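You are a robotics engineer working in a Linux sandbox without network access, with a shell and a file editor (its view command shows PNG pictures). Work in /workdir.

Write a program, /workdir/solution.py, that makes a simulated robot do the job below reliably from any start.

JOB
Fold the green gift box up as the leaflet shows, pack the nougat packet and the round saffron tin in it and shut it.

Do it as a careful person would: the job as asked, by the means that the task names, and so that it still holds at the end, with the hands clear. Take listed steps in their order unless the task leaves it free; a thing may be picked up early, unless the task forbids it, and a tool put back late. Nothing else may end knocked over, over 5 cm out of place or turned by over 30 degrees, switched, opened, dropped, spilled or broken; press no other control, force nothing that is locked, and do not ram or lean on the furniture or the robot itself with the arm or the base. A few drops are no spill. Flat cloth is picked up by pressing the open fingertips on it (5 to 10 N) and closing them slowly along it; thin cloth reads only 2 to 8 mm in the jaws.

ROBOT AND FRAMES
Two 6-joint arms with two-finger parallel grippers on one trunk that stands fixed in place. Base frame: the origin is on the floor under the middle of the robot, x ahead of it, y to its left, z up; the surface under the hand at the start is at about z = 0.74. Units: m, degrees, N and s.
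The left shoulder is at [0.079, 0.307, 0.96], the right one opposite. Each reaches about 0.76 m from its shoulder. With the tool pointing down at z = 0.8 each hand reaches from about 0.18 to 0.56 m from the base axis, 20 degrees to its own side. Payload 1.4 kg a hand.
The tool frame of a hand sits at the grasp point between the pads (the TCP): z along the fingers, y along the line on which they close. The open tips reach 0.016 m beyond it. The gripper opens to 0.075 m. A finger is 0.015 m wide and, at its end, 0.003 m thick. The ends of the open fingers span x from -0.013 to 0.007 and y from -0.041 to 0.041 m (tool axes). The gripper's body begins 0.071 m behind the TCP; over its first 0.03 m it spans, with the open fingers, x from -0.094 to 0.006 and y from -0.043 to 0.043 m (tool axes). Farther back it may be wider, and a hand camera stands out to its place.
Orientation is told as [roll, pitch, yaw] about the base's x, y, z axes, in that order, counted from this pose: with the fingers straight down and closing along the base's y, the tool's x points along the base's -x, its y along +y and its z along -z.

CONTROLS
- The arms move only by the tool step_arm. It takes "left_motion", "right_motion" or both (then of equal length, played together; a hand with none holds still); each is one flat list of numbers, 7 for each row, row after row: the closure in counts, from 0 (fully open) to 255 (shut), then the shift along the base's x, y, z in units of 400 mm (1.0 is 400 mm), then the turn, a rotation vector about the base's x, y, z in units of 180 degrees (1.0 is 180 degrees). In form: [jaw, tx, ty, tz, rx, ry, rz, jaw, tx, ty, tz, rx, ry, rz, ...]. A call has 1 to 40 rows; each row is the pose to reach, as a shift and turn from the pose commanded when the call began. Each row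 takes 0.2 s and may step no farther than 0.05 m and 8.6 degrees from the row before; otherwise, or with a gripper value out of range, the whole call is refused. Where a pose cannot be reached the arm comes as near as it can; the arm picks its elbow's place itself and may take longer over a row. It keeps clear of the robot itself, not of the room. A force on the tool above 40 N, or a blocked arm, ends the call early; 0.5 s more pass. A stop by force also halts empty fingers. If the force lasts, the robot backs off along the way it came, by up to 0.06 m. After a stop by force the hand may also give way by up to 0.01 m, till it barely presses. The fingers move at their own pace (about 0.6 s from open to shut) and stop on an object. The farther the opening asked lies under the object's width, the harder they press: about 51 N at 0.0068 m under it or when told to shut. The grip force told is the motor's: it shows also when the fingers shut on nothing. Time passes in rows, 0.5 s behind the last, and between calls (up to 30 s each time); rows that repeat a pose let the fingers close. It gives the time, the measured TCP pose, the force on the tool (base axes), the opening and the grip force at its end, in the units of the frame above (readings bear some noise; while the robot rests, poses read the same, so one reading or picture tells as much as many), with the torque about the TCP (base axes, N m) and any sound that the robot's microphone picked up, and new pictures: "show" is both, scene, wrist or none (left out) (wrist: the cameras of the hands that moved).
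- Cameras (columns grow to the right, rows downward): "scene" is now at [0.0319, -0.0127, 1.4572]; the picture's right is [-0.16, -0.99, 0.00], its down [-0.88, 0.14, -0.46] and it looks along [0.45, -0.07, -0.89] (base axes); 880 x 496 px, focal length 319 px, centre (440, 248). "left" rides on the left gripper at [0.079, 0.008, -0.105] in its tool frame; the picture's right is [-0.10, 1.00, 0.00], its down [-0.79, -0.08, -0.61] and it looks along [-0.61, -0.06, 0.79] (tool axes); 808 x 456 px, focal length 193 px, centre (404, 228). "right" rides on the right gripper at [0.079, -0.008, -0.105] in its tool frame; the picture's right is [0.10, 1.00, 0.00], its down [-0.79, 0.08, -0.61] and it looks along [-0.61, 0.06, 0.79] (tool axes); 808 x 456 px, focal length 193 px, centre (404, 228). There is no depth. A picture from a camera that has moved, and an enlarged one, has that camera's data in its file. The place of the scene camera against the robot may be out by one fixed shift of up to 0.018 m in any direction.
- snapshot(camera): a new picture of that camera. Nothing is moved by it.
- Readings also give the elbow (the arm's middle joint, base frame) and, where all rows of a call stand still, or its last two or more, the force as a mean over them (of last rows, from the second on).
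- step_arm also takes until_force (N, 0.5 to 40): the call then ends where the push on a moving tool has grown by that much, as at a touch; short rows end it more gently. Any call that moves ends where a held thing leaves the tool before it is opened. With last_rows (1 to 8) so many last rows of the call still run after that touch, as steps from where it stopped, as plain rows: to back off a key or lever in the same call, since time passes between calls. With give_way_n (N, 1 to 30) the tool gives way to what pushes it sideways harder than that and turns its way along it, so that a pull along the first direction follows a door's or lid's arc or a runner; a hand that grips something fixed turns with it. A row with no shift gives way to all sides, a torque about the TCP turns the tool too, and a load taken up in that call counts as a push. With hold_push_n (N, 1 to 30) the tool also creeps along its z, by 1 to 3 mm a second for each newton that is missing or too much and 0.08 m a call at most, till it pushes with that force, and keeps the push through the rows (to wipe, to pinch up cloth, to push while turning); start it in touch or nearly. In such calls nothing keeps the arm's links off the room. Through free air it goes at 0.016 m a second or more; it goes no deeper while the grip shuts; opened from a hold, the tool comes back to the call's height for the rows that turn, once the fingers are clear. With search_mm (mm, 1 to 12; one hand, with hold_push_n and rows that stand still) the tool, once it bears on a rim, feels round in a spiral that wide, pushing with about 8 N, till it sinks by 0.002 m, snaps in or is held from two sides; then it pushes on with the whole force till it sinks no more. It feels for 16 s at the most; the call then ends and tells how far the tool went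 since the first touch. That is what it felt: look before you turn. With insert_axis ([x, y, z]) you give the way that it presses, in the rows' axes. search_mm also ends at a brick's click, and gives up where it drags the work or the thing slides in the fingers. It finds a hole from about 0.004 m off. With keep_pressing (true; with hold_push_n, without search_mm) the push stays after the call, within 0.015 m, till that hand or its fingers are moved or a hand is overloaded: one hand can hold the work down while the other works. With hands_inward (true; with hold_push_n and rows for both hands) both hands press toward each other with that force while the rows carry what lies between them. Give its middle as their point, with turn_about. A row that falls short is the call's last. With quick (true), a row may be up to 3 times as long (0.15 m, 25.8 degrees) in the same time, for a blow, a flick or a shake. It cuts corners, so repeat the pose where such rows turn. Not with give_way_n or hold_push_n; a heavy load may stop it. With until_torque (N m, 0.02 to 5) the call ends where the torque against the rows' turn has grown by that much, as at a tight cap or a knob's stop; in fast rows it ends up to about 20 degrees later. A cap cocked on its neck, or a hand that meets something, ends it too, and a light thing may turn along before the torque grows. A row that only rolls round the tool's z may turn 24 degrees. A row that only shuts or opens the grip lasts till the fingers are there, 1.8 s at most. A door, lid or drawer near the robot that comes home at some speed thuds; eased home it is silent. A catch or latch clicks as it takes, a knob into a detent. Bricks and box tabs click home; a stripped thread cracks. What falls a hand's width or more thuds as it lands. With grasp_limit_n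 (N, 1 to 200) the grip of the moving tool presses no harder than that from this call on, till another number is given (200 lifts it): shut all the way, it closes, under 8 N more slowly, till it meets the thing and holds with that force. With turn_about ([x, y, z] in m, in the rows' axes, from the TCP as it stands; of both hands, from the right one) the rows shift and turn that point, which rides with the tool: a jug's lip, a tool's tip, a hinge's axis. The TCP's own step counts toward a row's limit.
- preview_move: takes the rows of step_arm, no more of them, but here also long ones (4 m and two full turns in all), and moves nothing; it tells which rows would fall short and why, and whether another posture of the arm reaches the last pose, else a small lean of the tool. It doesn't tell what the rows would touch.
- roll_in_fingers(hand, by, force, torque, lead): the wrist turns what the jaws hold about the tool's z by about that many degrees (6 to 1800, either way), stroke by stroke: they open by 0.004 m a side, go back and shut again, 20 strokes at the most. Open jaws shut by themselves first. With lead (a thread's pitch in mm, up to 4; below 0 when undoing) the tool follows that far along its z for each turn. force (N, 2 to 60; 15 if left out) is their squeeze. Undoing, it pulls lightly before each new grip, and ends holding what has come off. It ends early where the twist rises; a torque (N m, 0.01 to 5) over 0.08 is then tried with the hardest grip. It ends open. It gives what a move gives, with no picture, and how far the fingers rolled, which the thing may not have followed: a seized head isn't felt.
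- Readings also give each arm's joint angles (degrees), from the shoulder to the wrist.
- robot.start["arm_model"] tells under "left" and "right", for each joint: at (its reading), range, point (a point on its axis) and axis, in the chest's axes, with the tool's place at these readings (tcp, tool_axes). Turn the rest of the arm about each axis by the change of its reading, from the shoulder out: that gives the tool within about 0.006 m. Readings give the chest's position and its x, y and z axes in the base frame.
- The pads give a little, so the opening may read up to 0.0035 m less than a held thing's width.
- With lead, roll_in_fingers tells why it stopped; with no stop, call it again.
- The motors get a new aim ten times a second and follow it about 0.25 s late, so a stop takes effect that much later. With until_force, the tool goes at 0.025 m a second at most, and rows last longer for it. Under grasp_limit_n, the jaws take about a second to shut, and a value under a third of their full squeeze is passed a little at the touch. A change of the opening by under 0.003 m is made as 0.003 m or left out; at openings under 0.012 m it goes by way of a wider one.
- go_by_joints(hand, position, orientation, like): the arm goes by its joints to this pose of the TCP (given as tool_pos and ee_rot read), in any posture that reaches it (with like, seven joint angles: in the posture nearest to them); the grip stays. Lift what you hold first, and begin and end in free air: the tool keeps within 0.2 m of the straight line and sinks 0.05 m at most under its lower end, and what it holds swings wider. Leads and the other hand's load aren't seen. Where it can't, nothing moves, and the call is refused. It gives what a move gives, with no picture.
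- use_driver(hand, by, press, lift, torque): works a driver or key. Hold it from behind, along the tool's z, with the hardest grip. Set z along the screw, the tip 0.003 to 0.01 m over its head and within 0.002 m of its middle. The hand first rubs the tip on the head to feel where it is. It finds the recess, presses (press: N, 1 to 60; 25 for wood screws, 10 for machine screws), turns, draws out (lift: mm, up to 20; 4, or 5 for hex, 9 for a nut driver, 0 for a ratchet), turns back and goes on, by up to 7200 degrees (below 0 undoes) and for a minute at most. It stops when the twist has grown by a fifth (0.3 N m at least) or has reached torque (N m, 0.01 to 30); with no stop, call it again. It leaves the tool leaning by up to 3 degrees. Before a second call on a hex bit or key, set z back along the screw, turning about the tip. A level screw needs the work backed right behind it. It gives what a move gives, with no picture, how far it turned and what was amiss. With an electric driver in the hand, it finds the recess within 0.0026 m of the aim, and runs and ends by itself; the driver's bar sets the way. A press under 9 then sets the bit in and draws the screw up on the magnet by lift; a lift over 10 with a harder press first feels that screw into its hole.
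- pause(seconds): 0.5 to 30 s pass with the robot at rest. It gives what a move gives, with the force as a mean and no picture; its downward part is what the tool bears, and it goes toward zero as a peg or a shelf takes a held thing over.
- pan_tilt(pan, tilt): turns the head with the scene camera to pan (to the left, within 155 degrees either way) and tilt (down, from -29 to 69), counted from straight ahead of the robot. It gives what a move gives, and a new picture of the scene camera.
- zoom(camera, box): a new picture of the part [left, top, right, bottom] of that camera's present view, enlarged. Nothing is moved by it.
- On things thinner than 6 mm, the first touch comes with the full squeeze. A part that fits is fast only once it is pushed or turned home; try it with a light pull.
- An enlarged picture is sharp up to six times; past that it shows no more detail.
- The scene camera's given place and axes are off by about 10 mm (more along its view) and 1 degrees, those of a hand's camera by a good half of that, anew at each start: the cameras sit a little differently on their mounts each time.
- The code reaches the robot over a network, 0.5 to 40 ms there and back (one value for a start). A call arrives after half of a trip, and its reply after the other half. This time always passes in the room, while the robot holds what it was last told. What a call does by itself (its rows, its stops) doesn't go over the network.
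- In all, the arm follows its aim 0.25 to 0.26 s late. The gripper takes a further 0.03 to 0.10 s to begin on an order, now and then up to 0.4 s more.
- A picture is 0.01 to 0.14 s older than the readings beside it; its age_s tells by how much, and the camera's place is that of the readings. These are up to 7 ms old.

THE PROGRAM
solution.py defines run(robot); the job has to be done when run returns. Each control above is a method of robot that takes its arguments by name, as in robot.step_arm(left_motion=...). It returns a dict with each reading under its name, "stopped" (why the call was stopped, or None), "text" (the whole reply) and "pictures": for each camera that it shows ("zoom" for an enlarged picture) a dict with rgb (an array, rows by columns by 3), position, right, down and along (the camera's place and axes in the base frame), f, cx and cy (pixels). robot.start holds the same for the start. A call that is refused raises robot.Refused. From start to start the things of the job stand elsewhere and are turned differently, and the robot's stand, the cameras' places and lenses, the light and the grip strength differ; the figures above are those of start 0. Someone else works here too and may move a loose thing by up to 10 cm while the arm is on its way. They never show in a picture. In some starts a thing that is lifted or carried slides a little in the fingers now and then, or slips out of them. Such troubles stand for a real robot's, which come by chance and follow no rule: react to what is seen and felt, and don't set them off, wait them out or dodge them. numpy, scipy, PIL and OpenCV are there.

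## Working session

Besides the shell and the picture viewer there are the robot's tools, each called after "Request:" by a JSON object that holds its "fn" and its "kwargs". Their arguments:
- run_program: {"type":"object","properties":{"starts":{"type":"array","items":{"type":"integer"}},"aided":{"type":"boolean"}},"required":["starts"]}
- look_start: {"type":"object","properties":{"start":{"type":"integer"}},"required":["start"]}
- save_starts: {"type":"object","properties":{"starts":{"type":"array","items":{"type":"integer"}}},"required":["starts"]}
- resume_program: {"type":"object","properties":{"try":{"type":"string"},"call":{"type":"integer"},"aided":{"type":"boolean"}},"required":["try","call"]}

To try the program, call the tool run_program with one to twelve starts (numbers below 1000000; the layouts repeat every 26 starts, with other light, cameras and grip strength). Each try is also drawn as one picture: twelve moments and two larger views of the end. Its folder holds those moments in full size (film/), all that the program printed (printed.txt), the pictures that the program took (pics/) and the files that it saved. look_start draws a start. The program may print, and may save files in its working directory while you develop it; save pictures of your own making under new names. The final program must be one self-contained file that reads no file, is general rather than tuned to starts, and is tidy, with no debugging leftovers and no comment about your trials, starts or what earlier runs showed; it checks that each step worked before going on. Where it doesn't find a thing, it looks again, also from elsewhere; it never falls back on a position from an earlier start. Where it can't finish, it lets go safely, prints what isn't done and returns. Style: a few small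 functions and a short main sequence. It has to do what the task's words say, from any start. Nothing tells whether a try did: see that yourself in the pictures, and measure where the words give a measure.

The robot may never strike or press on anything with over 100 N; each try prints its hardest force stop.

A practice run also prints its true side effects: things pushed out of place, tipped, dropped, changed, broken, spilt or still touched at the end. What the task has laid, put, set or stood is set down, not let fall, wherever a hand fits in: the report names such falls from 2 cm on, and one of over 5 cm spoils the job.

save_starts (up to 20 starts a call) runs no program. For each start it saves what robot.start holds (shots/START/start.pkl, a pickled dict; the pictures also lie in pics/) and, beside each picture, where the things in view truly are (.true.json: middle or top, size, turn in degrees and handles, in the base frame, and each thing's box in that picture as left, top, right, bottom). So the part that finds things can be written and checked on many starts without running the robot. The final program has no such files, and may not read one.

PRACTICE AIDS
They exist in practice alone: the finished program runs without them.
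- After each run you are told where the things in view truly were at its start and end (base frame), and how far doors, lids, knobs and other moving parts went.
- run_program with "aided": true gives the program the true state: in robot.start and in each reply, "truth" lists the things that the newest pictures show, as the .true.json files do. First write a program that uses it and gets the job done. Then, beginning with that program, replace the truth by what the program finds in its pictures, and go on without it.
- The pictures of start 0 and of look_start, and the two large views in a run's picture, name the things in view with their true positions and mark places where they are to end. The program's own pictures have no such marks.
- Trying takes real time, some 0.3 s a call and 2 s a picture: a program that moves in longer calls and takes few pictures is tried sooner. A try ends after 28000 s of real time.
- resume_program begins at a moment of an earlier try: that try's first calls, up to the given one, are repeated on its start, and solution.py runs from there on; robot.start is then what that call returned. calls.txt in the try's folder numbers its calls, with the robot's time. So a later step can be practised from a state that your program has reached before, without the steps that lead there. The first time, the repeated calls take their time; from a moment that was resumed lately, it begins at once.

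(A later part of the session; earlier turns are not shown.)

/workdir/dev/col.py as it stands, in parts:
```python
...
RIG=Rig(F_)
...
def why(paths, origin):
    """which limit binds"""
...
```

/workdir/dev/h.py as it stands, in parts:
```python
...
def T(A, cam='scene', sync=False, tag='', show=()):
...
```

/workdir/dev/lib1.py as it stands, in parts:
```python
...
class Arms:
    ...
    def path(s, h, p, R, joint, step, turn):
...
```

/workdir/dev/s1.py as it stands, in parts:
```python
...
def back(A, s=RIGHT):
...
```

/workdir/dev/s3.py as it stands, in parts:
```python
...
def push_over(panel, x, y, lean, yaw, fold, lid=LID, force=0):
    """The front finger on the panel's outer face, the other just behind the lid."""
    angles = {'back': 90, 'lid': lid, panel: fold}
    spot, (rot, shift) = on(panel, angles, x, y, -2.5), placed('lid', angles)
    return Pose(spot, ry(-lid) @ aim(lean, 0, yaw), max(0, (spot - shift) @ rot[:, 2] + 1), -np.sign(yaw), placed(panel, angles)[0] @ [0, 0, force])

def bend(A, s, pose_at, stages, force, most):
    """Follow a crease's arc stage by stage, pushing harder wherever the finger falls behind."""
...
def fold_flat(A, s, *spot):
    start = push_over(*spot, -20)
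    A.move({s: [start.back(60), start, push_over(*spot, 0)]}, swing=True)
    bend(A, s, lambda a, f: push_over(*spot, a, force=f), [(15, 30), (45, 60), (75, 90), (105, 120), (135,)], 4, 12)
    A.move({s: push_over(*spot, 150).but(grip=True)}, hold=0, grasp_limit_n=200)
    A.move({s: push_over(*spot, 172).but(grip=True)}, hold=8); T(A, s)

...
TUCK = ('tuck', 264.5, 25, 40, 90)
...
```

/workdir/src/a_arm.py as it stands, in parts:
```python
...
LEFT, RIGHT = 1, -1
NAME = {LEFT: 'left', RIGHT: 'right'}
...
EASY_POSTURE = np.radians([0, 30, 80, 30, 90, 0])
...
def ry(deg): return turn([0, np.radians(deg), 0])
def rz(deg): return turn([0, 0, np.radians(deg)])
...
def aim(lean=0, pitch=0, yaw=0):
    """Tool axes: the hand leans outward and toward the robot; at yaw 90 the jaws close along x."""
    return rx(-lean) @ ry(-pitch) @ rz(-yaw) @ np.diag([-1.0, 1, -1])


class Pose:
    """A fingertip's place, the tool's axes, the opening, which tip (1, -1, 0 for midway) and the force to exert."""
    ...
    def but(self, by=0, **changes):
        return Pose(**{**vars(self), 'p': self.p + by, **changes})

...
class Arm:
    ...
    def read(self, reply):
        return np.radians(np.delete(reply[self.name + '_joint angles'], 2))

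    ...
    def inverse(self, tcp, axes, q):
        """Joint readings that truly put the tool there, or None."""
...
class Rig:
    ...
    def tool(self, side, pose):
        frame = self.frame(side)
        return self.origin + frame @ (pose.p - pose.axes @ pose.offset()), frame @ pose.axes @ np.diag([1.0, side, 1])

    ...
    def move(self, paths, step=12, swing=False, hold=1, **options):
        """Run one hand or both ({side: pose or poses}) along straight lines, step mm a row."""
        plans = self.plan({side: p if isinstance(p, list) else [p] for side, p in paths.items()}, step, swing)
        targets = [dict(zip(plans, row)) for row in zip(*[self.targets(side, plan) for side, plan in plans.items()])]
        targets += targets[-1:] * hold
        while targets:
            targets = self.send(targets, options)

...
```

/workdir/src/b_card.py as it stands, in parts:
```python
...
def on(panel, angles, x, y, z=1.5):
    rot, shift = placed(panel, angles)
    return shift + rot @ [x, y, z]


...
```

```bash
cd /workdir && cat dev/s2.py dev/s3.py dev/x1.py dev/x1_left.py dev/x1_front.py
```

```text
def keyed(x, table):
    table = np.array(table, float)
    return [np.interp(x, table[:, 0], column) for column in table.T[1:]]

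EAR_AIM = {'front': [(-60, 36, 0, 12, 90), (-30, 36, 10, 20, 90), (0, 36, 30, 20, 90), (35, 30, 40, 22, 70), (70, 25, 45, 20, 60), (100, 23, 45, 15, 65),
                     (115, 23, 40, 10, 65), (130, 23, 35, 0, 65), (142, 23, 25, 0, 65), (155, 23, 25, -10, 85)],
           'back': [(0, 18, 50, 8, 0), (35, 20, 50, 15, 0), (70, 22, 42, 28, 25), (100, 22, 40, 30, 35), (120, 22, 40, 28, 55), (155, 22, 38, 28, 60)]}
HOLD = Pose([0, 60, 3], aim(35, 3, 90), 60)

def ear_push(wall, ear, force, stands=92):
    angles = {wall: stands + np.interp(ear, [0, 40, 90, 150], [0, 4, 0, -8]), wall + ' ear': ear}
    height, *slant = keyed(ear, EAR_AIM[wall])
    spot = behind(wall + ' ear', angles, END[wall] * (56.5 + height), 129, aim(*slant))
    return spot.but(force=placed(wall + ' ear', angles)[0] @ [0, 0, force])

def ear_path(wall):
    if wall == 'back':
        first = [Pose([108, 112, 15], aim(50, 3, 0)), Pose([85, 122, 16], aim(50, 5, 0))]
        return first + [ear_push(wall, e, 0.4 + e / 100) for e in range(0, 151, 15)]
    return [ear_push(wall, e, max(0, 0.4 + e / 100)) for e in range(-60, 151, 15)]

def fold_ear(A, s, wall):
    path = ear_path(wall)
    A.move({s: Pose([0, 220, 100], aim(45, 10, 20))}, swing=True, hold=0)
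    A.move({s: [path[0].back(65), path[0]]}, swing=True); T(A, s)
    for part in (path[1:-10], path[-10:-5], path[-5:-2], path[-2:]):
        A.move({s: part}, step=8); T(A, s)
    A.move({s: [ear_push(wall, e, max(0, e - 90) / 60) for e in (135, 120, 100, 80, 65)]}, step=10, hold=0)
    A.move({s: A.at(s).back(70)}, hold=0); T(A, s, sync=True); card(s, **{wall + '_ear': 80})

def ears_r(A, s=RIGHT):
    slide_to(A, 385, A.origin[1], Pose([0, 20, 3], aim(20, 3, 90), 50))
    press(A, -s, HOLD, 16); T(A, sync=True)
    fold_ear(A, s, 'back'); fold_ear(A, s, 'front')

def flap_tip(outer, curl, y=197):
    return on('inner', {'outer': outer, 'top': curl, 'inner': curl}, -6, y, -1)

def flap_up(A, s=RIGHT):
    pitch = 15
    get_under(A, s, 0, 218.5, pitch, pitch, 7, 20)
    A.move({s: [Pose(flap_tip(a, a / 4, 203), aim(min(60, 85 - 1.3 * a), pitch), 40, 1, rx(a) @ [0, 0, a / 50]) for a in (15, 25, 35, 45, 55)]}, step=8); T(A, s)
    A.move({s: [Pose(flap_tip(a, a / 6, 203), aim(min(60, 85 - 1.3 * a), pitch), 40, 1) for a in (45, 35, 25, 18)]}, step=10, hold=0)
    A.move({s: A.at(s).back(50)}, hold=0); T(A, s, sync=True)

def roll_pose(outer, curl, lean, fy, fz):
    inner = flap_tip(outer, curl)
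    gap = (96.5 - inner[1]) / cos(lean) if outer == 90 else np.interp(outer, [40, 80], [0, 44])
    return Pose(inner, aim(lean, np.interp(lean, [30, 60], [28, 16])), gap, -1, [0, fy, fz])

ROLL = [(20, 2, 62, 0, 0), (35, 6, 60, -.3, .5), (50, 11, 60, -.8, .5), (65, 16, 60, -1.3, .3), (80, 22, 55, -2, 0), (90, 30, 45, -2.5, -1),
        (90, 38, 36, -2.5, -2), (90, 45, 28, -2.5, -2.5), (90, 53, 20, -2, -3), (90, 62, 12, -1.5, -3.5), (90, 72, 5, -1, -3), (90, 82, 0, 0, -2)]

def roll(A, s=RIGHT):
    path = [roll_pose(*k) for k in ROLL]
    A.move({s: [path[0].back(50), path[0]]}); T(A, s)
    for part in (path[1:4], path[4:6], path[6:8], path[8:10], path[10:]):
        A.move({s: part}, step=7); T(A, s)
    A.move({s: Pose([-6, 90, 24], aim(0, 30), 8, 0, [0, 0, -1], grip=True)}, hold=5, grasp_limit_n=30); T(A, s)
    A.move({s: A.at(s).but(force=[0, 0, -10])}, hold=3); T(A, s)
    let_go(A, s, 35, 70); T(A, s); T(A, sync=True)

def run(robot):
    stages(robot, [ears_r, flap_up, roll], ('052_start0', 'crease'))

def thing(A, name):
    t = TRUE.get(name, {'centre': [0.385, -0.315, 0.756], 'yaw': -75})
    return np.array(t['centre']) * 1000, t['yaw']

def pack_item(A, name, width, y, squeeze, s=RIGHT):
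    r = A.robot.snapshot(camera='scene'); TRUE.update({t['name']: t for t in r.get('truth') or []})
    centre, yaw = thing(A, name)
    turns = [(s * (yaw - A.yaw) + 90) % 180 - 90] if 'nougat' in name else [0, -45, -90]
    takes = [Pose(A.frame(s).T @ (centre - A.origin) + [0, 0, -1], rz(t) @ aim(0, pitch), 75) for pitch in (18, 10, 2) for t in turns]
    take = A.choose(lambda p: {s: [p, p.but(by=[0, 0, 70])]}, takes)
    put = Pose([3, s * y, 10.5], aim(0, 18), width - 4, grip=True)
    A.move({s: [take.but(by=[0, 0, 70]), take.but(by=[0, 0, 25]), take]}, swing=True); T(A, s)
    A.move({s: take.but(gap=width - 4, grip=True)}, hold=7, grasp_limit_n=squeeze); T(A, s)
    A.move({s: [A.at(s).but(by=[0, 0, 70]), put.but(by=[0, 0, 75])]}, step=16); T(A, s)
    A.move({s: [put.but(by=[0, 0, 12]), put.but(force=[0, 0, -1])]}, step=8); T(A, s)
    A.move({s: put.but(grip=False, gap=A.width(s) + 6)}, hold=4)
    A.move({s: A.at(s).back(90)}, hold=0); park(A, s)
    r = A.robot.snapshot(camera='scene'); TRUE.update({t['name']: t for t in r.get('truth') or []}); print(name, thing(A, name)[0] - A.origin, thing(A, name)[1])

def pack_both(A):
    pack_item(A, 'nougat packet', 52, 30, 4)
    pack_item(A, 'round saffron tin', 52, -30, 8)

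LID = 4
def lid_hand(side):
    return (60, -90) if side == LEFT else (80, 90)

def lid_hold(side, lid, **more):
    lean, yaw = lid_hand(side)
    return Pose(on('lid', {'back': 90, 'lid': lid}, 168, 66), ry(-max(lid, -6)) @ aim(lean, 0, yaw), 3, grip=True).but(**more)

def push_over(panel, x, y, lean, yaw, fold, lid=LID, force=0):
    """The front finger on the panel's outer face, the other just behind the lid."""
    angles = {'back': 90, 'lid': lid, panel: fold}
    spot, (rot, shift) = on(panel, angles, x, y, -2.5), placed('lid', angles)
    return Pose(spot, ry(-lid) @ aim(lean, 0, yaw), max(0, (spot - shift) @ rot[:, 2] + 1), -np.sign(yaw), placed(panel, angles)[0] @ [0, 0, force])

def bend(A, s, pose_at, stages, force, most):
    """Follow a crease's arc stage by stage, pushing harder wherever the finger falls behind."""
    for angles in stages:
        for _ in range(3):
            A.move({s: [pose_at(a, force) for a in angles]}, step=6)
            lag = (A.at(s).p - A.tip(s)) @ pose_at(angles[-1], 1).force
            T(A, s, tag='%d f%.1f lag%.0f' % (angles[-1], force, lag))
            force, angles = np.clip(force + 0.22 * lag, 0.3, most), angles[-1:]
            if lag < 5 or force == most: break
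    return force

def fold_flat(A, s, *spot):
    start = push_over(*spot, -20)
    A.move({s: [start.back(60), start, push_over(*spot, 0)]}, swing=True)
    bend(A, s, lambda a, f: push_over(*spot, a, force=f), [(15, 30), (45, 60), (75, 90), (105, 120), (135,)], 4, 12)
    A.move({s: push_over(*spot, 150).but(grip=True)}, hold=0, grasp_limit_n=200)
    A.move({s: push_over(*spot, 172).but(grip=True)}, hold=8); T(A, s)

def unhand(A, s, *spot, lid=LID):
    A.move({s: [push_over(*spot, fold, lid) for fold in range(160, 80, -15)]}, step=6)
    A.move({s: A.at(s).back(70)}, hold=0); T(A, s)

TUCK = ('tuck', 264.5, 25, 40, 90)
def wing(side): return ('wing', 168, 118, *lid_hand(side))

def tuck(A):
    slide_to(A, 385, 100, Pose([0, 0, 3], aim(0, 24), 70)) if 0 else None
    take = lid_hold(LEFT, -20, grip=False, gap=50)
    A.move({LEFT: [take.back(75), take]}, swing=True); pinch(A, LEFT, 30); T(A, LEFT)
    A.move({LEFT: [lid_hold(LEFT, a, force=[0, 0, -3]) for a in (-20, -12, -4, LID)]}, step=6); card(lid=LID); T(A, sync=True)
    fold_flat(A, RIGHT, *TUCK); unhand(A, RIGHT, *TUCK); card(tuck=100); park(A, RIGHT)

def wings(A):
    fold_flat(A, RIGHT, *wing(RIGHT)); card(RIGHT, wing=170)
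    A.move({RIGHT: A.at(RIGHT).but(force=[0, 0, -3])})
    let_go(A, LEFT, 40, 85)
    fold_flat(A, LEFT, *wing(LEFT))
    unhand(A, LEFT, *wing(LEFT)); card(LEFT, wing=97); park(A, LEFT); T(A, sync=True)

def corner(lid, fold, slack=0, force=0):
    """Jaws astride the lid's front edge, one tip on the lid and one on the tuck flap."""
    angles = {'back': 90, 'lid': lid, 'tuck': fold}
    rear, front = on('lid', angles, 198, 10, -1), on('tuck', angles, 255, 10, -1)
    pitch = np.clip(np.degrees(np.arctan2(*(rear - front)[[2, 0]])), 0, 35)
    return Pose(rear, aim(22, pitch, 90), np.linalg.norm(rear - front) - 2 + slack, 1, ry(-lid) @ [0, 0, -force])

def shut(A, s=LEFT):
    A.move({-s: [push_over(*wing(-s), 172, a).but(grip=True, force=ry(-a) @ [0, 0, -3]) for a in (12, 20, 28, 35)]}, step=6); card(lid=35); T(A, sync=True)
    take = corner(35, 100, 25).but(by=[8, 0, 3])
    A.move({s: [take.back(55), take, corner(35, 100, 18)]}, swing=True); T(A, s)
    unhand(A, -s, *wing(-s), lid=35); card(wing=97)
    A.move({s: [corner(38, 105), corner(44, 115), corner(50, 118)]}, step=6); T(A, s)
    A.move({s: [corner(a, 122) for a in (57, 64, 72)]}, step=6); T(A, s)
    A.move({s: [corner(73, 122, 20), corner(76, 122, 40).but(axes=aim(22, 15, 90))]}, step=6); T(A, s)
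    A.move({s: [A.at(s).but(p=corner(a, 90).p, force=[0, 0, -f]) for a, f in ((83, 2), (90, 4), (90, 12))]}, step=6, hold=4); T(A, s)
    A.move({s: [A.at(s).but(force=(0, 0, 0)), A.at(s).but(force=(0, 0, 0), by=[0, 0, 80])]}, step=5); T(A, s); park(A, s); T(A)
def to100(A, s=LEFT):
    take = Pose([-6, 90, 30], aim(0, 26), 35)
    A.move({s: [take.back(70), take]}, swing=True); pinch(A, s, 15); held = A.at(s)
    A.set_box([385, 100, 740], 0); A.move({s: held}); let_go(A, s, 35, 70); park(A, s); T(A, sync=True)
def run(robot):
    card(front=90, back=90, lid=-20, front_ear=90, back_ear=90, outer=90, top=80, inner=100)
    stages(robot, [tuck, wings], ('090_start0', 'pack_both'))
HOLD2 = Pose([0, 35, 3], aim(30, 3, 90), 60)
SLIDER = Pose([0, 0, 3], aim(0, 24), 70)
def click(A, s, to):
    for lean in (-10, -17, -24):
        A.move({s: A.at(s).but(axes=aim(lean, 26), gap=10 - lean * .4, force=[0, 0, -14])}, step=4, hold=2); heard = 'click' in A.reply['text']; T(A, s)
        if heard: break
    A.move({s: A.at(s).but(axes=aim(0, 26), gap=10, force=[0, 0, -2])}, step=4, hold=0)
    goal = np.array([*to, 740.]); held = A.at(s)
    A.set_box(goal, 0)
    A.move({s: held}, hold=2)
    let_go(A, s, 35, 70); T(A, s, sync=True)

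def shift_r(A):
    card(front=88, back=91, lid=-20, front_ear=80, back_ear=80); card(RIGHT, outer=90, top=79, inner=101, front_ear=90, back_ear=90)
    click(A, RIGHT, (390, 50)); park(A, LEFT, RIGHT)

def flap_l(A, s=LEFT):
    press(A, -s, HOLD2, 18); T(A, sync=True)
    pry(A, s, 0, FLAP_ARC, aim(15, 15), 7, 0); T(A, s)

def stand_l(A, s=LEFT):
    def under(outer, force): return Pose(on('outer', {'outer': outer}, -3, 145, -2), aim(54, 14), force=rx(outer) @ [0, 0, force])
    A.move({s: [Pose([-3, 192, 24], aim(50, 12)), Pose([-3, 165, 17], aim(52, 14)), under(16, 0)]}, step=7); T(A, s)
    A.move({s: [under(a, f) for a, f in ((25, 2), (35, 3))]}, step=5); T(A, s)
    A.move({s: [under(a, f) for a, f in ((50, 3), (65, 2), (80, 2), (90, 2))]}, step=5); T(A, s)
    A.move({s: [under(a, 0) for a in (70, 50, 38)] + [roll_pose(36, 12, 60, 0, 0)]}, step=8); T(A, s)

def roll_l(A, s=LEFT):
    path = [roll_pose(*k) for k in ROLL[2:]]
    for part in (path[:2], path[2:4], path[4:6], path[6:8], path[8:]):
        A.move({s: part}, step=7); T(A, s)

def click_l(A, s=LEFT):
    card(s, outer=90, top=79, inner=101)
    A.move({s: [Pose([-6, 74, 17], aim(0, 26), 24, -1, [0, 1, -1]), Pose([-6, 80, 14], aim(-3, 26), 21, -1, [0, 4, 0])]}, step=4); T(A, s)
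    A.move({s: Pose([-6, 85.5, 14], aim(-4, 26), 17, -1, [0, 6, 0])}, step=4, hold=2); T(A, s)
    A.move({s: Pose([-6, 85.5, 14], aim(-3, 26), 10, -1, [0, 2, -2], grip=True)}, hold=6, grasp_limit_n=22); T(A, s)
    A.move({s: A.at(s).but(force=[0, 0, -10])}, hold=1)
    A.move({-s: [A.at(-s).but(force=(0, 0, 0)), A.at(-s).back(95)]}, hold=0); park(A, -s); T(A, s)
    click(A, s, (390, 50)); park(A, s); T(A, sync=True)

def run(robot):
    card(front=88, back=91, lid=-20, front_ear=80, back_ear=80); card(RIGHT, outer=90, top=79, inner=101, front_ear=90, back_ear=90)
    stages(robot, [click_l], ('087_start0', 'roll_l'))
HOLD2 = Pose([0, 35, 3], aim(30, 3, 90), 60)
def ear_top(wall, angle, **more):
    pitch = {'front': 8, 'back': 32}[wall] + END[wall] * (angle - 85)
    return Pose(on(wall + ' ear', {wall: angle, wall + ' ear': 88}, END[wall] * 84, 122), aim(0, pitch), 3, grip=True).but(**more)

def square(A, s, wall):
    take = ear_top(wall, 76, grip=False, gap=34, by=[0, 3, 0])
    A.move({s: [take.back(55), take]}, swing=True)
    pinch(A, s, 10); T(A, s)
    A.move({s: [ear_top(wall, 85), ear_top(wall, 92), ear_top(wall, 97, force=[-END[wall] * 2, 0, -2])]}, step=4, hold=3); T(A, s)
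    A.move({s: ear_top(wall, 90)}, hold=0)
    let_go(A, s, 30, 55); T(A, s)

def squares(A, s=RIGHT):
    card(front=80, back=78, lid=-18, front_ear=80, back_ear=80); card(RIGHT, outer=29)
    press(A, -s, HOLD2, 16); T(A, sync=True)
    square(A, s, 'back'); square(A, s, 'front')

def Z(A, s, p, half=40):
    c = A.robot.snapshot(camera=NAME[s])['pictures']; c = c.get(NAME[s])
    if c is None: return
    q = ((A.origin + rz(A.yaw) @ p) / 1000 - c['position']) @ np.array([c['right'], c['down'], c['along']]).T
    u = np.array([c['cx'], c['cy']]) + c['f'] * q[:2] / q[2]
    A.robot.zoom(camera=NAME[s], box=[int(u[0] - 67), int(u[1] - 38), int(u[0] + 67), int(u[1] + 38)])


def front_edge(angle, y=-23):
    deep, lean, pitch, push = keyed(angle, [(0, 1, 20, 6, 15), (12, 1.5, 20, 8, 15), (25, 3, 22, 14, 11), (40, 7, 26, 20, 7), (70, 12, 32, 24, 4)])
    axes = aim(lean, pitch, 90)
    return Pose(on('front', {'front': angle}, -116, y) + deep * axes[:, 2], axes, 30, -1, [push, 0, 0])

def front(A, s=LEFT):
    card(back=88, lid=-18, back_ear=-41); T(A, sync=True)
    hold = Pose([-2, 48, 3], aim(37, -2, 90), 48)
    press(A, -s, hold, 22); T(A, sync=True)
    edge = front_edge(0).but(force=(0, 0, 0)); tip = edge.but(by=[-7, 0, 0])
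    A.move({s: [tip.but(by=[0, 0, 30]), tip.but(by=[0, 0, 8])]}, swing=True, hold=0)
    A.move({s: [tip.but(by=[0, 0, -3]), tip.but(force=[0, 0, -2.5]), edge.but(force=[2.5, 0, -1.5]), edge.but(force=[7, 0, -2])]}, step=4); T(A, s)
    A.move({s: edge.but(force=[15, 0, -2]), -s: hold.but(force=[-6, 0, -22])}); T(A, s)
    A.move({s: [front_edge(a) for a in (0, 6, 12)]}, step=6); T(A, s)
    A.move({s: [front_edge(a) for a in (18, 25)]}, step=6); T(A, s)
    A.move({s: [front_edge(a) for a in (32, 40)], -s: [hold.but(force=[-f, 0, -22]) for f in (3, 0)]}, step=6); T(A, s)
    A.move({s: [front_edge(a) for a in (50, 60, 70)]}, step=6); T(A, s)
    A.move({s: [front_edge(a).but(force=(0, 0, 0)) for a in (55, 40)]}, hold=0)
    A.move({s: A.at(s).back(45)}, hold=0); T(A, s); card(front=33)

def run(robot):
    stages(robot, [front], ('064_start0', 'back'))
```

```bash
cd /workdir && cat dev/dry.py dev/col.py v.sh dev/m.py && head -c 2500 runs/091_start0/printed.txt; ls runs/091_start0 | head -20
```

```text
import sys; sys.path.insert(0,'/workdir')
import pickle, solution as S, numpy as np, io,contextlib,os
class Fake:
    def __init__(s,b): s.start=pickle.load(open('/workdir/shots/0/start.pkl','rb')); s.BOX=b
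    def __getattr__(s,n): return lambda **k: dict(s.start, pictures={'zoom':0}, text='clock heard: click, click', stopped=None, truth=[], left_grip_width=0.002, right_grip_width=0.002)
os.chdir('/tmp'); S.DRY=True
sys.path.insert(0,'/workdir/dev'); import col
pl=S.Rig.plan
def where():
    f=sys._getframe(3); return '%s:%d<%s:%d'%(f.f_code.co_name,f.f_lineno,f.f_back.f_code.co_name,f.f_back.f_lineno)
def plan(A,paths,step,swing):
    out=pl(A,paths,step,swing); n=len(next(iter(out.values()))); worst={}
    def note(k,v,lim):
        if v<lim and v<worst.get(k,(99,))[0]: worst[k]=(v,i)
    for i in list(range(0,n,2))+[n-1]:
        qs={s:(out[s][i][0] if s in out else A.arms[s].wanted) for s in S.NAME}
        sp={s:A.arms[s].spheres(q) for s,q in qs.items()}
        d=np.linalg.norm(sp[1][0][:,None]-sp[-1][0],axis=2)-sp[1][1][:,None]-sp[-1][1]; a,b=np.unravel_index(d.argmin(),d.shape)
        note('LR(%d,%d)'%(a,b) if 0 else 'LR',d.min(),8)
        for s in out:
            a=A.arms[s]; m=np.degrees(np.abs(a.limits-qs[s][:,None]).min(1)); note(S.NAME[s][0]+'J%d'%(m.argmin()+1),m.min(),5)
            c,r=sp[s]; note(S.NAME[s][0]+'trunk',(np.linalg.norm(np.maximum(c[:,[0,2]]-[160,875],0),axis=1)-r).min(),5)
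            q,p=out[s][i]; sw=swing and p is paths[s][0]
            if CHK:
                for h in col.chk(A.pose_of(s,q,p),S.CARD[s],S.CARD[-s],lim=7 if sw else 3).replace(' ear','_ear').split():
                    k,v=h.split(':')
                    if (sw and i>0) or '/f' not in k: note(S.NAME[s][0]+('*' if sw else ' ')+k,float(v),99)
    if worst: print('  ',where(),' '.join('%s=%.0f@%d/%d'%(k,*v,n) for k,v in worst.items()),file=sys.stderr)
    return out
CHK=os.environ.get('CHK','1')=='1'; S.Rig.plan=plan
for b in ([[345,50,740.]] if len(sys.argv)<2 else [[385,y,740.] for y in map(float,sys.argv[1:])]):
    print(b,file=sys.stderr); [c.clear() for c in S.CARD.values()]
    try:
        with contextlib.redirect_stdout(io.StringIO()): S.run(Fake(b))
        print('ok',file=sys.stderr)
    except S.Failed as e:
        import traceback; print('FAIL',e,[(f.name,f.lineno) for f in traceback.extract_tb(e.__traceback__)][3:-3],file=sys.stderr)
"""offline clearance of a hand (left-hand notation) to the card"""
import sys; sys.path.insert(0,'/workdir')
import numpy as np, cv2, pickle
import solution as S
from solution import *
def box(x,y,z,d=7):
    g=np.stack(np.meshgrid(*[np.linspace(a,b,int((b-a)/d)+2) for a,b in (x,y,z)]),-1).reshape(-1,3)
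    return g[(np.isin(g[:,0],x))|np.isin(g[:,1],y)|np.isin(g[:,2],z)]
th=np.radians(np.arange(0,360,15))
BODY=np.vstack([box((-94,6),(-47,47),(-101,-71)), np.vstack([np.c_[-44+33*np.cos(th),33*np.sin(th),np.full(len(th),z)] for z in range(-190,-100,8)])])
c=box((-22,22),(-22,22),(-22,5)); CAM=np.vstack([c@ry(-37.6).T+[79,0,-105], box((0,70),(-12,12),(-140,-125))])
def parts(p):
    tcp=p.p-p.axes@p.offset(); F=FINGER[::1]
    out={}
    for n,s in (('f+',1),('f-',-1)):
        f=F[F[:,1]*s>0]; fi=f.copy(); fi[:,1]=s*np.interp(-f[:,2],[0,25,68],[0,0,4])
        out[n]=np.vstack([f,fi])+[1.5,s*p.gap/2,16]
    out['body']=BODY; out['cam']=CAM
    return {k:tcp+v@p.axes.T for k,v in out.items()}
def poly_d(pts,poly):
    a=np.array(poly,float); b=np.roll(a,-1,0); d=b-a; L=(d*d).sum(1)+1e-9
    t=np.clip(((pts[:,None]-a)*d).sum(2)/L,0,1); dist=np.linalg.norm(pts[:,None]-a-t[...,None]*d,axis=2).min(1)
    y=pts[:,1,None]; cross=((a[:,1]>y)!=(b[:,1]>y))&(pts[:,0,None]<a[:,0]+(y-a[:,1])*d[:,0]/np.where(d[:,1]==0,1,d[:,1]))
    return np.where(cross.sum(1)%2,0,dist)
def chk(p,ang,far=None,lim=6,skip=(),world=None):
    P=parts(p); res={}
    for k,v in P.items():
        z=(v if world is None else v@world[0].T+world[1])[:,2].min()
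        if z<lim: res['table/'+k]=z
        for sgn,an in ((1,ang),(-1,far or ang)):
            for n in PANELS:
                if n in skip and k[0]=='f': continue
                r,s=placed(n,an); q=(v*[1,sgn,1]-s)@r; q=q[np.abs(q[:,2]-1.5)<lim+2]
                if len(q):
                    d=np.hypot(poly_d(q[:,:2],PANELS[n][3]),q[:,2]-1.5).min()-1.5
                    key=('~' if sgn<0 and n not in('floor','front','back','lid','tuck') else '')+n+'/'+k
                    if d<lim: res[key]=min(d,res.get(key,99))
    return ' '.join('%s:%.0f'%kv for kv in res.items())
class F_: start=pickle.load(open('/workdir/shots/0/start.pkl','rb'))
RIG=Rig(F_)
def room(side,poses,x=400,ys=(50,150,250),other=None):
    o=[]
    for y in ys:
        RIG.origin=np.array([x,y,740.])
        RIG.arms[-side].wanted=np.radians([-60,0,100,70,90,0]) if other is None else RIG.solve(-side,other,EASY_POSTURE)
        o.append(int(RIG.room({side:poses})))
    return o
def clear(p,ang,far=None,skip=(),cap=25,near=16):
    """least clearance of the hand, leaving out skipped panels for the fingers and the table near the tips"""
    P=parts(p); best=cap
    for k,v in P.items():
        if k[0]=='f': v=v[::3]
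        w=v[np.linalg.norm(v-p.p,axis=1)>near] if k[0]=='f' else v
        best=min(best,w[:,2].min())
        for sgn,an in ((1,ang),(-1,far or ang)):
            for n in PANELS:
                if n in skip and k[0]=='f' and sgn>0: continue
                r,s=placed(n,an); q=(w*[1,sgn,1]-s)@r; q=q[np.abs(q[:,2]-1.5)<best+1.5]
                if len(q): best=min(best,np.hypot(poly_d(q[:,:2],PANELS[n][3]),q[:,2]-1.5).min()-1.5)
    return best
def why(paths, origin):
    """which limit binds"""
    RIG.origin=np.array([*origin,740.]); o=[]; sp={}
    for s,p in paths.items():
        a=RIG.arms[s]; q=a.inverse(*RIG.tool(s,p),EASY_POSTURE)
        if q is None: return NAME[s][0]+' out'
        m=np.degrees(np.abs(a.limits-q[:,None]).min(1)); c,r=sp[s]=a.spheres(q)
        t=np.linalg.norm(np.maximum(c[:,[0,2]]-[160,875],0),axis=1)-r
        o.append('%s J%d:%.0f j3=%.0f tr%.0f'%(NAME[s][0],m.argmin()+1,m.min(),np.degrees(q[2]),t.min()))
    if len(sp)==2:
        d=np.linalg.norm(sp[1][0][:,None]-sp[-1][0],axis=2)-sp[1][1][:,None]-sp[-1][1]; i,j=np.unravel_index(d.argmin(),d.shape); o.append('LR%.0f(%d,%d)'%(d.min(),i,j))
    return ' '.join(o)
#!/bin/bash
# v.sh cols width [glob] : montage of last run's pictures
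cd /workdir; d=${RUN:-$(ls -d runs/* | tail -1)}; echo $d
python3 dev/m.py pics/a.png $1 $2 $(ls $d/pics/${3:-*}.png | grep -v '/000_')
import sys,glob
from PIL import Image, ImageDraw
# usage: m.py out cols width files...
out,cols,w=sys.argv[1],int(sys.argv[2]),int(sys.argv[3]); fs=sys.argv[4:]
h=int(w*496/880); rows=(len(fs)+cols-1)//cols
W=Image.new('RGB',(cols*w,rows*h),'white')
for k,f in enumerate(fs):
    im=Image.open(f).convert('RGB'); s=min(w/im.width,h/im.height)
    im=im.resize((int(im.width*s),int(im.height*s)),Image.LANCZOS)
    d=ImageDraw.Draw(im); n=f.split('/')[-1][:-4]; d.rectangle([0,0,7*len(n),12],fill='black'); d.text((2,0),n,fill='yellow')
    W.paste(im,((k%cols)*w,(k//cols)*h))
W.save(out)
T394  BW=90 FW=89 L=-7 LIW=98 LOW=90 LWT=82 RIW=101 RLW=-3 ROW=90 RWT=78 box (11,5,1) 0 tilt 0 | l(-3,0,-1) w2
T396  BW=91 L=0 box (-2,3,0) 0 tilt 0 | l(-3,0,-5) w2
T399 30 f4.0 lag1 L=5 LFE=90 TF=10 box (0,2,0) -2 tilt 0 | l(-5,0,-5) w2 r(1,-1,1) w17
T401 60 f4.3 lag12 LLW=2 TF=14 box (-1,2,0) -2 tilt 0 | l(-6,0,-6) w2 r(11,-1,7) w33
T403 60 f6.9 lag8 L=7 box (-1,2,0) -2 tilt 0 | l(-7,0,-5) w2 r(9,-1,4) w32
T405 60 f8.5 lag6 box (-1,2,0) -2 tilt 0 | l(-7,0,-5) w2 r(8,-1,3) w32
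T407 90 f9.8 lag-4 L=9 LLW=3 TF=18 box (-1,3,0) -4 tilt 0 | l(-7,0,-6) w3 r(21,2,-3) w41
T409 120 f8.9 lag-30 L=8 TF=16 box (-1,3,0) -4 tilt 0 | l(-6,0,-5) w2 r(38,15,-11) w38
T411 135 f2.2 lag-26 TF=14 box (-1,3,0) -3 tilt 0 | l(-6,0,-6) w2 r(32,13,-2) w31
T414  L=5 TF=10 box (1,4,1) -2 tilt 0 | l(-4,1,-6) w2 r(14,7,9) w0
T417  L=4 LLW=2 TF=7 box (-2,2,1) -2 tilt 0 | l(-6,0,-6) w2 r(1,-1,0) w41
== tuck ends at call 418
T421 30 f4.0 lag-7 RFE=90 RLW=22 box (-4,3,1) -2 tilt 0 | l(-6,1,-5) w2 r(-8,0,-3) w17
T423 60 f2.5 lag3 RLW=38 box (-4,4,1) -3 tilt 0 | l(-6,1,-5) w2 r(-1,4,-1) w31
T425 90 f3.1 lag-1 RLW=83 box (-3,4,1) -2 tilt 0 | l(-6,1,-5) w2 r(-3,-1,-1) w38
T427 120 f2.9 lag-1 RLW=117 box (0,4,1) 0 tilt 0 | l(-5,2,-5) w2 r(2,0,-1) w34
T429 135 f2.6 lag-3 LLW=0 RLW=134 box (1,4,1) 0 tilt 0 | l(-4,2,-5) w2 r(5,1,-1) w30
T432  L=3 RLW=172 box (3,10,0) 0 tilt 0 | l(-2,7,-5) w2 r(1,7,-2) w4
T438 30 f4.0 lag-1 LLW=15 box (-8,16,0) 2 tilt 0 | l(-2,2,-2) w17 r(-6,-1,-2) w4
T440 60 f3.8 lag8 L=1 LLW=16 box (-14,15,0) 4 tilt 0 | l(7,5,-1) w32 r(-10,-1,-2) w4
T442 60 f5.5 lag5 box (-15,15,1) 4 tilt 0 | l(5,3,-1) w32 r(-10,-1,-2) w4
T444 60 f6.7 lag3 box (-17,14,0) 5 tilt 0 | l(3,1,-1) w32 r(-12,-1,-2) w5
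T446 90 f7.3 lag10 LLW=18 box (-21,12,1) 5 tilt 0 | l(8,10,0) w37 r(-14,1,-3) w5
T448 90 f9.4 lag7 box (-21,11,1) 5 tilt 0 | l(10,7,1) w40 r(-14,2,-3) w5
T450 90 f11.0 lag7 box (-21,11,1) 5 tilt 0 | l(10,7,1) w40 r(-14,2,-3) w5
T452 120 f12.0 lag-15 L=-0 LLW=22 box (-23,11,0) 6 tilt 0 | l(18,-7,11) w36 r(-15,2,-2) w5
T454 135 f8.6 lag-16 LLW=17 box (-23,12,0) 5 tilt 0 | l(20,-2,11) w30 r(-15,1,-2) w4
T457  LLW=14 box (-21,14,0) 4 tilt 0 | l(8,3,11) w0 r(-15,0,-2) w4
T460  LLW=8 box (-28,23,1) 4 tilt 0 | l(0,1,-2) w40 r(-19,-7,-3) w4
T462  BW=90 box (-27,24,1) 4 tilt 0 | l(0,1,0) w40 r(-17,-8,-2) w4
== wings ends at call 462
calls.txt
film
film.png
pics
printed.txt
solution.py
tuck.pkl
wings.pkl
```

View /workdir/start0/pics/000_scene.png

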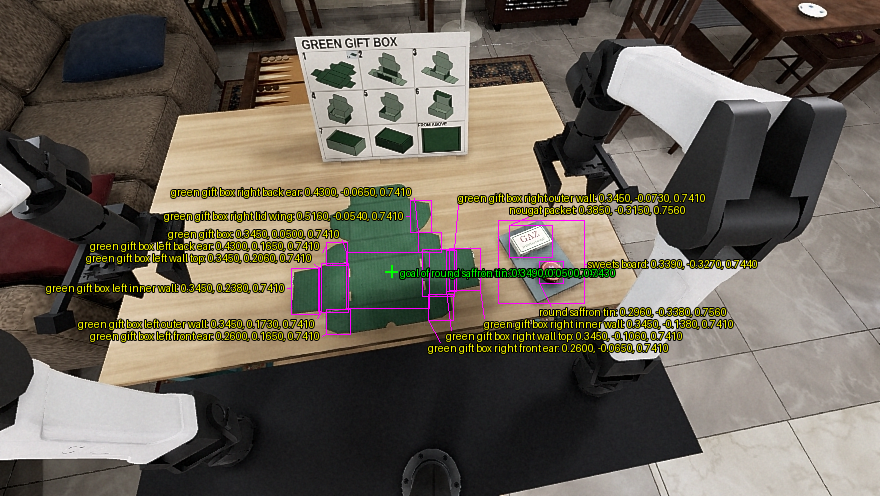

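```bash
cd /workdir && cat > /tmp/q.py <<'E'
import sys; sys.path.insert(0,'/workdir/dev')
from col import *
def tg(fold, lean, pitch, lid=4, x=252, y=56):
    ang={'back':90,'lid':lid,'tuck':fold}
    # slant fixed in tuck frame, referenced at fold=ref
    return Pose(on('tuck',ang,x,y), ry(-lid-fold)@aim(lean,pitch*0,90) if 0 else ry(-lid-fold)@rz(pitch)@aim(lean,0,90), 3)
for lean in (90,80,70):
  for pitch in (-15,0,15):
    print(lean,pitch,[why({RIGHT:tg(f,lean,pitch)},(385,100)) for f in (0,50,100,150)])
E
python3 /tmp/q.py
```

```text
90 -15 ['r J5:5 j3=106 tr210', 'r J5:19 j3=119 tr185', 'r out', 'r out']
90 0 ['r J5:22 j3=120 tr169', 'r J4:11 j3=133 tr110', 'r out', 'r out']
90 15 ['r J4:16 j3=131 tr127', 'r out', 'r out', 'r out']
80 -15 ['r J5:12 j3=93 tr240', 'r J5:31 j3=124 tr176', 'r J6:1 j3=142 tr70', 'r out']
80 0 ['r J5:26 j3=115 tr204', 'r J4:25 j3=137 tr109', 'r out', 'r out']
80 15 ['r J4:42 j3=127 tr160', 'r out', 'r out', 'r out']
70 -15 ['r J5:22 j3=85 tr240', 'r J6:36 j3=126 tr167', 'r J6:5 j3=145 tr39', 'r out']
70 0 ['r J5:33 j3=107 tr236', 'r J4:35 j3=138 tr112', 'r out', 'r out']
70 15 ['r J5:48 j3=120 tr198', 'r J4:5 j3=144 tr59', 'r out', 'r out']
```

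```bash
cd /workdir && cat > /tmp/q.py <<'E'
import sys; sys.path.insert(0,'/workdir/dev')
from col import *
def tg(fold, lean, pitch, yaw, lid=4, x=252, y=56):
    ang={'back':90,'lid':lid,'tuck':fold}
    return Pose(on('tuck',ang,x,y), ry(-lid-fold)@rz(pitch)@aim(lean,0,yaw), 3)
import itertools
for s in (RIGHT,LEFT):
  for org in ((385,100),(385,30),(345,100)):
    RIG.origin=np.array([*org,740.]); RIG.arms[-s].wanted=np.radians([0,0,100,70,90,0])
    res=[]
    for yaw,lean,pitch in itertools.product((90,-90),(100,90,80,70,60),(-30,-15,0,15,30)):
        a=RIG.arms[s]; q=EASY_POSTURE; ok=0
        for f in range(0,161,10):
            q=a.inverse(*RIG.tool(s,tg(f,lean,pitch,yaw)),q)
            if q is None or np.degrees(np.abs(a.limits-q[:,None]).min())<6: break
            ok=f
        res.append((ok,yaw,lean,pitch))
    print(NAME[s],org,sorted(res,reverse=True)[:9])
print(np.degrees(RIG.arms[1].limits).T)
E
python3 /tmp/q.py
```

```text
right (385, 100) [(110, -90, 70, -15), (100, -90, 60, -15), (90, 90, 80, -15), (90, 90, 70, -15), (90, 90, 60, -15), (70, 90, 80, 0), (70, 90, 70, 0), (70, 90, 60, 0), (60, 90, 90, 0)]
right (385, 30) [(130, -90, 80, -15), (110, -90, 70, -15), (100, -90, 60, -15), (90, 90, 70, -15), (90, 90, 60, -15), (80, 90, 80, -15), (70, 90, 70, 0), (70, 90, 60, 0), (60, 90, 80, 0)]
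right (345, 100) [(110, -90, 70, -15), (110, -90, 60, -30), (100, -90, 60, -15), (90, 90, 80, -15), (90, 90, 70, -15), (90, 90, 60, -15), (90, 90, 60, -30), (80, 90, 90, -15), (80, 90, 70, -30)]
left (385, 100) [(80, -90, 70, 0), (70, 90, 70, 0), (70, 90, 60, 0), (70, -90, 60, 0), (50, 90, 60, 15), (40, 90, 70, 15), (40, 90, 60, 30), (30, -90, 80, 0), (30, -90, 60, 15)]
left (385, 30) [(110, -90, 70, -15), (100, -90, 60, -15), (80, 90, 60, -15), (80, -90, 80, 0), (70, 90, 80, 0), (70, 90, 70, 0), (70, 90, 70, -15), (70, 90, 60, 0), (70, -90, 70, 0)]
left (345, 100) [(100, -90, 60, -15), (70, 90, 70, 0), (70, -90, 70, 0), (70, -90, 60, 0), (60, 90, 60, 0), (40, 90, 70, 15), (40, 90, 60, 15), (30, 90, 60, 30), (30, -90, 80, 0)]
[[-148.  -88.    2.  -88.    2. -118.]
 [ 173.  118.  175.   88.  178.  118.]]
```

```bash
cd /workdir && python3 - <<'E'
import re
s=open('dev/s3.py').read()
s=s.replace("""Pose(on('lid', {'back': 90, 'lid': lid}, 168, 66), ry""","""Pose(on('lid', {'back': 90, 'lid': lid}, 192, 88), ry""")
a=s.index('def bend('); b=s.index('def unhand')
s=s[:a]+'''def fold_flat(A, s, force, *spot):
    start = push_over(*spot, -20)
    A.move({s: [start.back(60), start, push_over(*spot, 0)]}, swing=True)
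    for angles, share in (((0, 15, 30), 1.2), ((45, 60), 1.1), ((75, 90), 1), ((105, 120, 135), 0.9)):
        A.move({s: [push_over(*spot, a, force=force * share) for a in angles]}, step=6); T(A, s, tag=angles[-1])
    A.move({s: push_over(*spot, 150).but(grip=True)}, hold=0, grasp_limit_n=200)
    A.move({s: push_over(*spot, 172).but(grip=True)}, hold=8); T(A, s)

'''+s[b:]
s=s.replace("fold_flat(A, RIGHT, *TUCK)","fold_flat(A, RIGHT, 7, *TUCK)").replace("fold_flat(A, RIGHT, *wing","fold_flat(A, RIGHT, 4, *wing").replace("""    fold_flat(A, LEFT, *wing""","""    T(A, sync=True)
    fold_flat(A, LEFT, 4, *wing""")
s=s.replace("'tuck', 264.5, 25","'tuck', 268, 25")
open('dev/s3.py','w').write(s)
E
./b.sh src/a_arm.py src/b_card.py dev/h.py dev/s1.py dev/s2.py dev/s3.py dev/x1.py && python3 dev/dry.py
```

```text
[345, 50, 740.0]
FAIL the left hand cannot reach [ 86. 153. 170.] [('tuck', 647), ('move', 234)]
```

```bash
cd /workdir && cat > /tmp/q.py <<'E'
import sys; sys.path.insert(0,'/workdir/dev')
from col import *
for x,y in ((168,66),(192,88),(185,88)):
  for lean in (60,50,40):
    o=[]
    for lid in (-20,4):
      p=Pose(on('lid', {'back': 90, 'lid': lid}, x, y), ry(-max(lid, -6)) @ aim(lean, 0, -90), 50)
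      o+=[why({LEFT:p.back(75)},(385,100)),why({LEFT:p,RIGHT:push_over(*TUCK,0 if lid<0 else 172)},(385,100))]
    print(x,y,lean,o)
E
python3 /tmp/q.py
```

```text
168 66 60 ['l J4:9 j3=76 tr211', 'l J5:29 j3=89 tr219 r J4:39 j3=64 tr239 LR113(8,3)', 'l J4:22 j3=92 tr224', 'l J5:28 j3=103 tr222 r J4:57 j3=80 tr227 LR87(0,0)']
168 66 50 ['l J4:13 j3=78 tr226', 'l J4:33 j3=90 tr229 r J4:39 j3=64 tr239 LR86(8,3)', 'l J4:27 j3=96 tr223', 'l J6:36 j3=105 tr223 r J4:57 j3=80 tr227 LR72(8,3)']
168 66 40 ['l J4:14 j3=78 tr237', 'l J6:31 j3=89 tr236 r J4:39 j3=64 tr239 LR60(8,3)', 'l J4:30 j3=98 tr225', 'l J6:32 j3=106 tr223 r J4:57 j3=80 tr227 LR47(8,3)']
192 88 60 ['l out', 'l J4:21 j3=82 tr217 r J4:39 j3=64 tr239 LR126(8,3)', 'l J4:12 j3=87 tr223', 'l J5:29 j3=99 tr223 r J4:57 j3=80 tr227 LR107(0,0)']
192 88 50 ['l J4:3 j3=69 tr221', 'l J4:24 j3=83 tr227 r J4:39 j3=64 tr239 LR99(8,3)', 'l J4:18 j3=91 tr224', 'l J5:38 j3=102 tr223 r J4:57 j3=80 tr227 LR99(8,3)']
192 88 40 ['l J4:5 j3=68 tr232', 'l J4:24 j3=83 tr235 r J4:39 j3=64 tr239 LR72(8,3)', 'l J4:22 j3=93 tr229', 'l J6:36 j3=103 tr223 r J4:57 j3=80 tr227 LR75(8,3)']
185 88 60 ['l J4:0 j3=69 tr205', 'l J4:23 j3=83 tr216 r J4:39 j3=64 tr239 LR128(8,3)', 'l J4:13 j3=88 tr223', 'l J5:29 j3=100 tr223 r J4:57 j3=80 tr227 LR107(0,0)']
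185 88 50 ['l J4:5 j3=70 tr221', 'l J4:25 j3=85 tr227 r J4:39 j3=64 tr239 LR100(8,3)', 'l J4:20 j3=92 tr224', 'l J5:38 j3=102 tr223 r J4:57 j3=80 tr227 LR97(8,3)']
185 88 40 ['l J4:7 j3=70 tr233', 'l J4:25 j3=84 tr235 r J4:39 j3=64 tr239 LR73(8,3)', 'l J4:23 j3=94 tr228', 'l J6:36 j3=104 tr223 r J4:57 j3=80 tr227 LR72(8,3)']
```

```bash
cd /workdir && sed -i 's/return (60, -90) if side == LEFT/return (55, -90) if side == LEFT/; s/A.move({LEFT: \[take.back(75), take\]}, swing=True); pinch/A.move({LEFT: [take.back(58).but(by=[-8, 0, 0]), take]}, swing=True); pinch/' dev/s3.py && sed -i 's/stages(robot, \[tuck, wings\]/stages(robot, [tuck, wings, shut]/' dev/x1.py && ./b.sh src/a_arm.py src/b_card.py dev/h.py dev/s1.py dev/s2.py dev/s3.py dev/x1.py && python3 dev/dry.py
```

```text
[345, 50, 740.0]
   fold_flat:633<tuck:649 r tuck/body=-1@5/6
   fold_flat:634<tuck:649 r tuck/body=-1@0/3
   fold_flat:635<tuck:649 r tuck/body=-1@0/2
   unhand:638<tuck:649 r tuck/body=-1@4/12
   fold_flat:634<wings:652 r wing/body=1@1/2
   fold_flat:635<wings:652 r wing/body=-0@0/2
   fold_flat:634<wings:656 l wing/body=1@1/2
   fold_flat:635<wings:656 l wing/body=0@0/2
   unhand:638<wings:657 l wing/body=0@2/12
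   park:397<shut:675 l*lid/f+=-1@2/15 l*tuck/f+=0@2/15
ok
```

Request:
{"fn": "resume_program", "kwargs": {"try": "090_start0", "call": 391, "aided": true}}

```text
start 0: the program ran to its end; ended at 790 s after 37 calls; force stops 0; side effects: none; picture: runs/092_start0/film.png
truly, at the start (base frame, m): green gift box middle [0.345, 0.05, 0.741], turned -90.0 degrees; nougat packet middle [0.385, -0.315, 0.756], turned -75.0 degrees; green gift box inside top [0.349, 0.05, 0.743], turned -90.0 degrees; round saffron tin middle [0.296, -0.338, 0.756], turned -75.0 degrees; sweets board middle [0.339, -0.327, 0.744], turned -75.0 degrees; green gift box left inner wall middle [0.345, 0.238, 0.741], turned to 0.0 degrees (shut 90.0, open 0.0); green gift box left wall top middle [0.345, 0.206, 0.741], turned to 0.0 degrees (shut 90.0, open 0.0); green gift box right inner wall middle [0.345, -0.138, 0.741], turned to 0.0 degrees (shut 90.0, open 0.0); green gift box left outer wall middle [0.345, 0.173, 0.741], turned to -0.0 degrees (shut 90.0, open 0.0); green gift box right wall top middle [0.345, -0.106, 0.741], turned to 0.0 degrees (shut 90.0, open 0.0); green gift box left front ear middle [0.26, 0.165, 0.741], turned to -0.0 degrees (shut 90.0, open 0.0); green gift box right outer wall middle [0.345, -0.073, 0.741], turned to -0.0 degrees (shut 90.0, open 0.0); green gift box left back ear middle [0.43, 0.165, 0.741], turned to 0.0 degrees (shut 90.0, open 0.0); green gift box right back ear middle [0.43, -0.065, 0.741], turned to 0.0 degrees (shut 90.0, open 0.0); green gift box right front ear middle [0.26, -0.065, 0.741], turned to -0.0 degrees (shut 90.0, open 0.0); green gift box right lid wing middle [0.516, -0.054, 0.741],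 turned to 0.0 degrees (shut 90.0, open 0.0)
truly, at the end (base frame, m): green gift box middle [0.365, 0.116, 0.741], turned -106.0 degrees; nougat packet middle [0.371, 0.137, 0.751], turned -16.0 degrees; green gift box inside top [0.369, 0.115, 0.743], turned -106.0 degrees; round saffron tin middle [0.342, 0.081, 0.751], turned 179.0 degrees; green gift box right lid wing middle [0.392, 0.0, 0.856], turned to -3.0 degrees (shut 90.0, open 0.0); green gift box lid middle [0.42, 0.1, 0.855], turned to -2.8 degrees (shut 90.0, open 0.0); green gift box back wall middle [0.419, 0.1, 0.771], turned to 91.2 degrees (shut 90.0, open 0.0); green gift box right back ear middle [0.37, 0.021, 0.769], turned to 89.5 degrees (shut 90.0, open 0.0); green gift box left lid wing middle [0.447, 0.2, 0.856], turned to 5.1 degrees (shut 90.0, open 0.0); green gift box right wall top middle [0.34, 0.029, 0.801], turned to 78.1 degrees (shut 90.0, open 0.0); green gift box right inner wall middle [0.341, 0.033, 0.773], turned to 101.0 degrees (shut 90.0, open 0.0); green gift box tuck flap middle [0.421, 0.1, 0.936], turned to 1.4 degrees (shut 90.0, open 0.0); green gift box right outer wall middle [0.339, 0.026, 0.771], turned to 89.7 degrees (shut 90.0, open 0.0); green gift box right front ear middle [0.309, 0.038, 0.77], turned to 89.5 degrees (shut 90.0, open 0.0); green gift box left wall top middle [0.39, 0.203, 0.801], turned to 81.8 degrees (shut 90.0, open 0.0); green gift box front wall middle [0.311, 0.132, 0.771], turned to 89.4 degrees (shut 90.0, open 0.0)
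truly, parts that move: green gift box left inner wall turns from 90 (shut) to 0 (open) degrees: 0 at the start, 0 to 97.5 on the way, 97.5 at the end; green gift box left wall top turns from 90 (shut) to 0 (open) degrees: 0 at the start, 0 to 81.8 on the way, 81.8 at the end; green gift box right inner wall turns from 90 (shut) to 0 (open) degrees: 0 at the start, 0 to 101 on the way, 101 at the end; green gift box left outer wall turns from 90 (shut) to 0 (open) degrees: -0 at the start, -0 to 89.6 on the way, 89.6 at the end; green gift box right wall top turns from 90 (shut) to 0 (open) degrees: 0 at the start, 0 to 78.2 on the way, 78.1 at the end; green gift box left front ear turns from 90 (shut) to 0 (open) degrees: -0 at the start, -0 to -0 on the way, -0 at the end; green gift box right outer wall turns from 90 (shut) to 0 (open) degrees: -0 at the start, -0 to 89.7 on the way, 89.7 at the end; green gift box left back ear turns from 90 (shut) to 0 (open) degrees: 0 at the start, 0 to 0 on the way, 0 at the end
T394  BW=90 FW=89 L=-7 LIW=98 LLW=-3 LOW=90 LWT=82 RIW=101 RLW=-3 ROW=90 RWT=78 box (18,1,0) 3 tilt 0 | l(-4,-1,2) w2
T396  BW=91 L=2 box (4,0,0) 3 tilt 0 | l(-2,0,-3) w2
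T399 30 L=6 LLW=7 TF=12 box (-14,11,1) -12 tilt 0 | l(-5,-1,-2) w2 r(-21,-2,-3) w19
T401 60 LLW=11 TF=9 box (-19,14,1) -16 tilt 0 | l(-5,-1,-3) w2 r(-5,4,-9) w36
T403 90 LLW=15 box (-25,19,0) -20 tilt 0 | l(-5,-1,-3) w2 r(-1,9,-15) w44
T405 135 L=5 RBE=90 TF=2 box (-25,20,1) -20 tilt 0 | l(-5,-1,-3) w2 r(21,11,-13) w35
T408  RFE=90 box (-24,19,1) -19 tilt 0 | l(-4,-1,-3) w2 r(4,0,-1) w0
T411  box (-25,21,1) -20 tilt 0 | l(-4,-1,-4) w2 r(1,-1,-3) w45
== tuck ends at call 412
T415 30 box (-23,20,0) -19 tilt 0 | l(-4,0,-4) w2 r(-25,-6,-8) w17
T417 60 box (-23,20,0) -19 tilt 0 | l(-4,0,-4) w2 r(-18,-7,-2) w32
T419 90 box (-23,20,0) -19 tilt 0 | l(-4,0,-4) w2 r(-7,-7,3) w39
T421 135 box (-23,20,0) -19 tilt 0 | l(-3,0,-4) w2 r(14,-3,8) w30
T424  box (-23,20,0) -19 tilt 0 | l(-3,0,-3) w2 r(2,-1,-2) w0
T428  L=-3 LLW=5 box (-24,20,0) -18 tilt 0 | l(0,1,-1) w40 r(-4,4,-19) w0
FAILED the left hand cannot reach [ 67. 164. 148.] [('wings', 656), ('fold_flat', 631), ('move', 234), ('plan', 181)]
```

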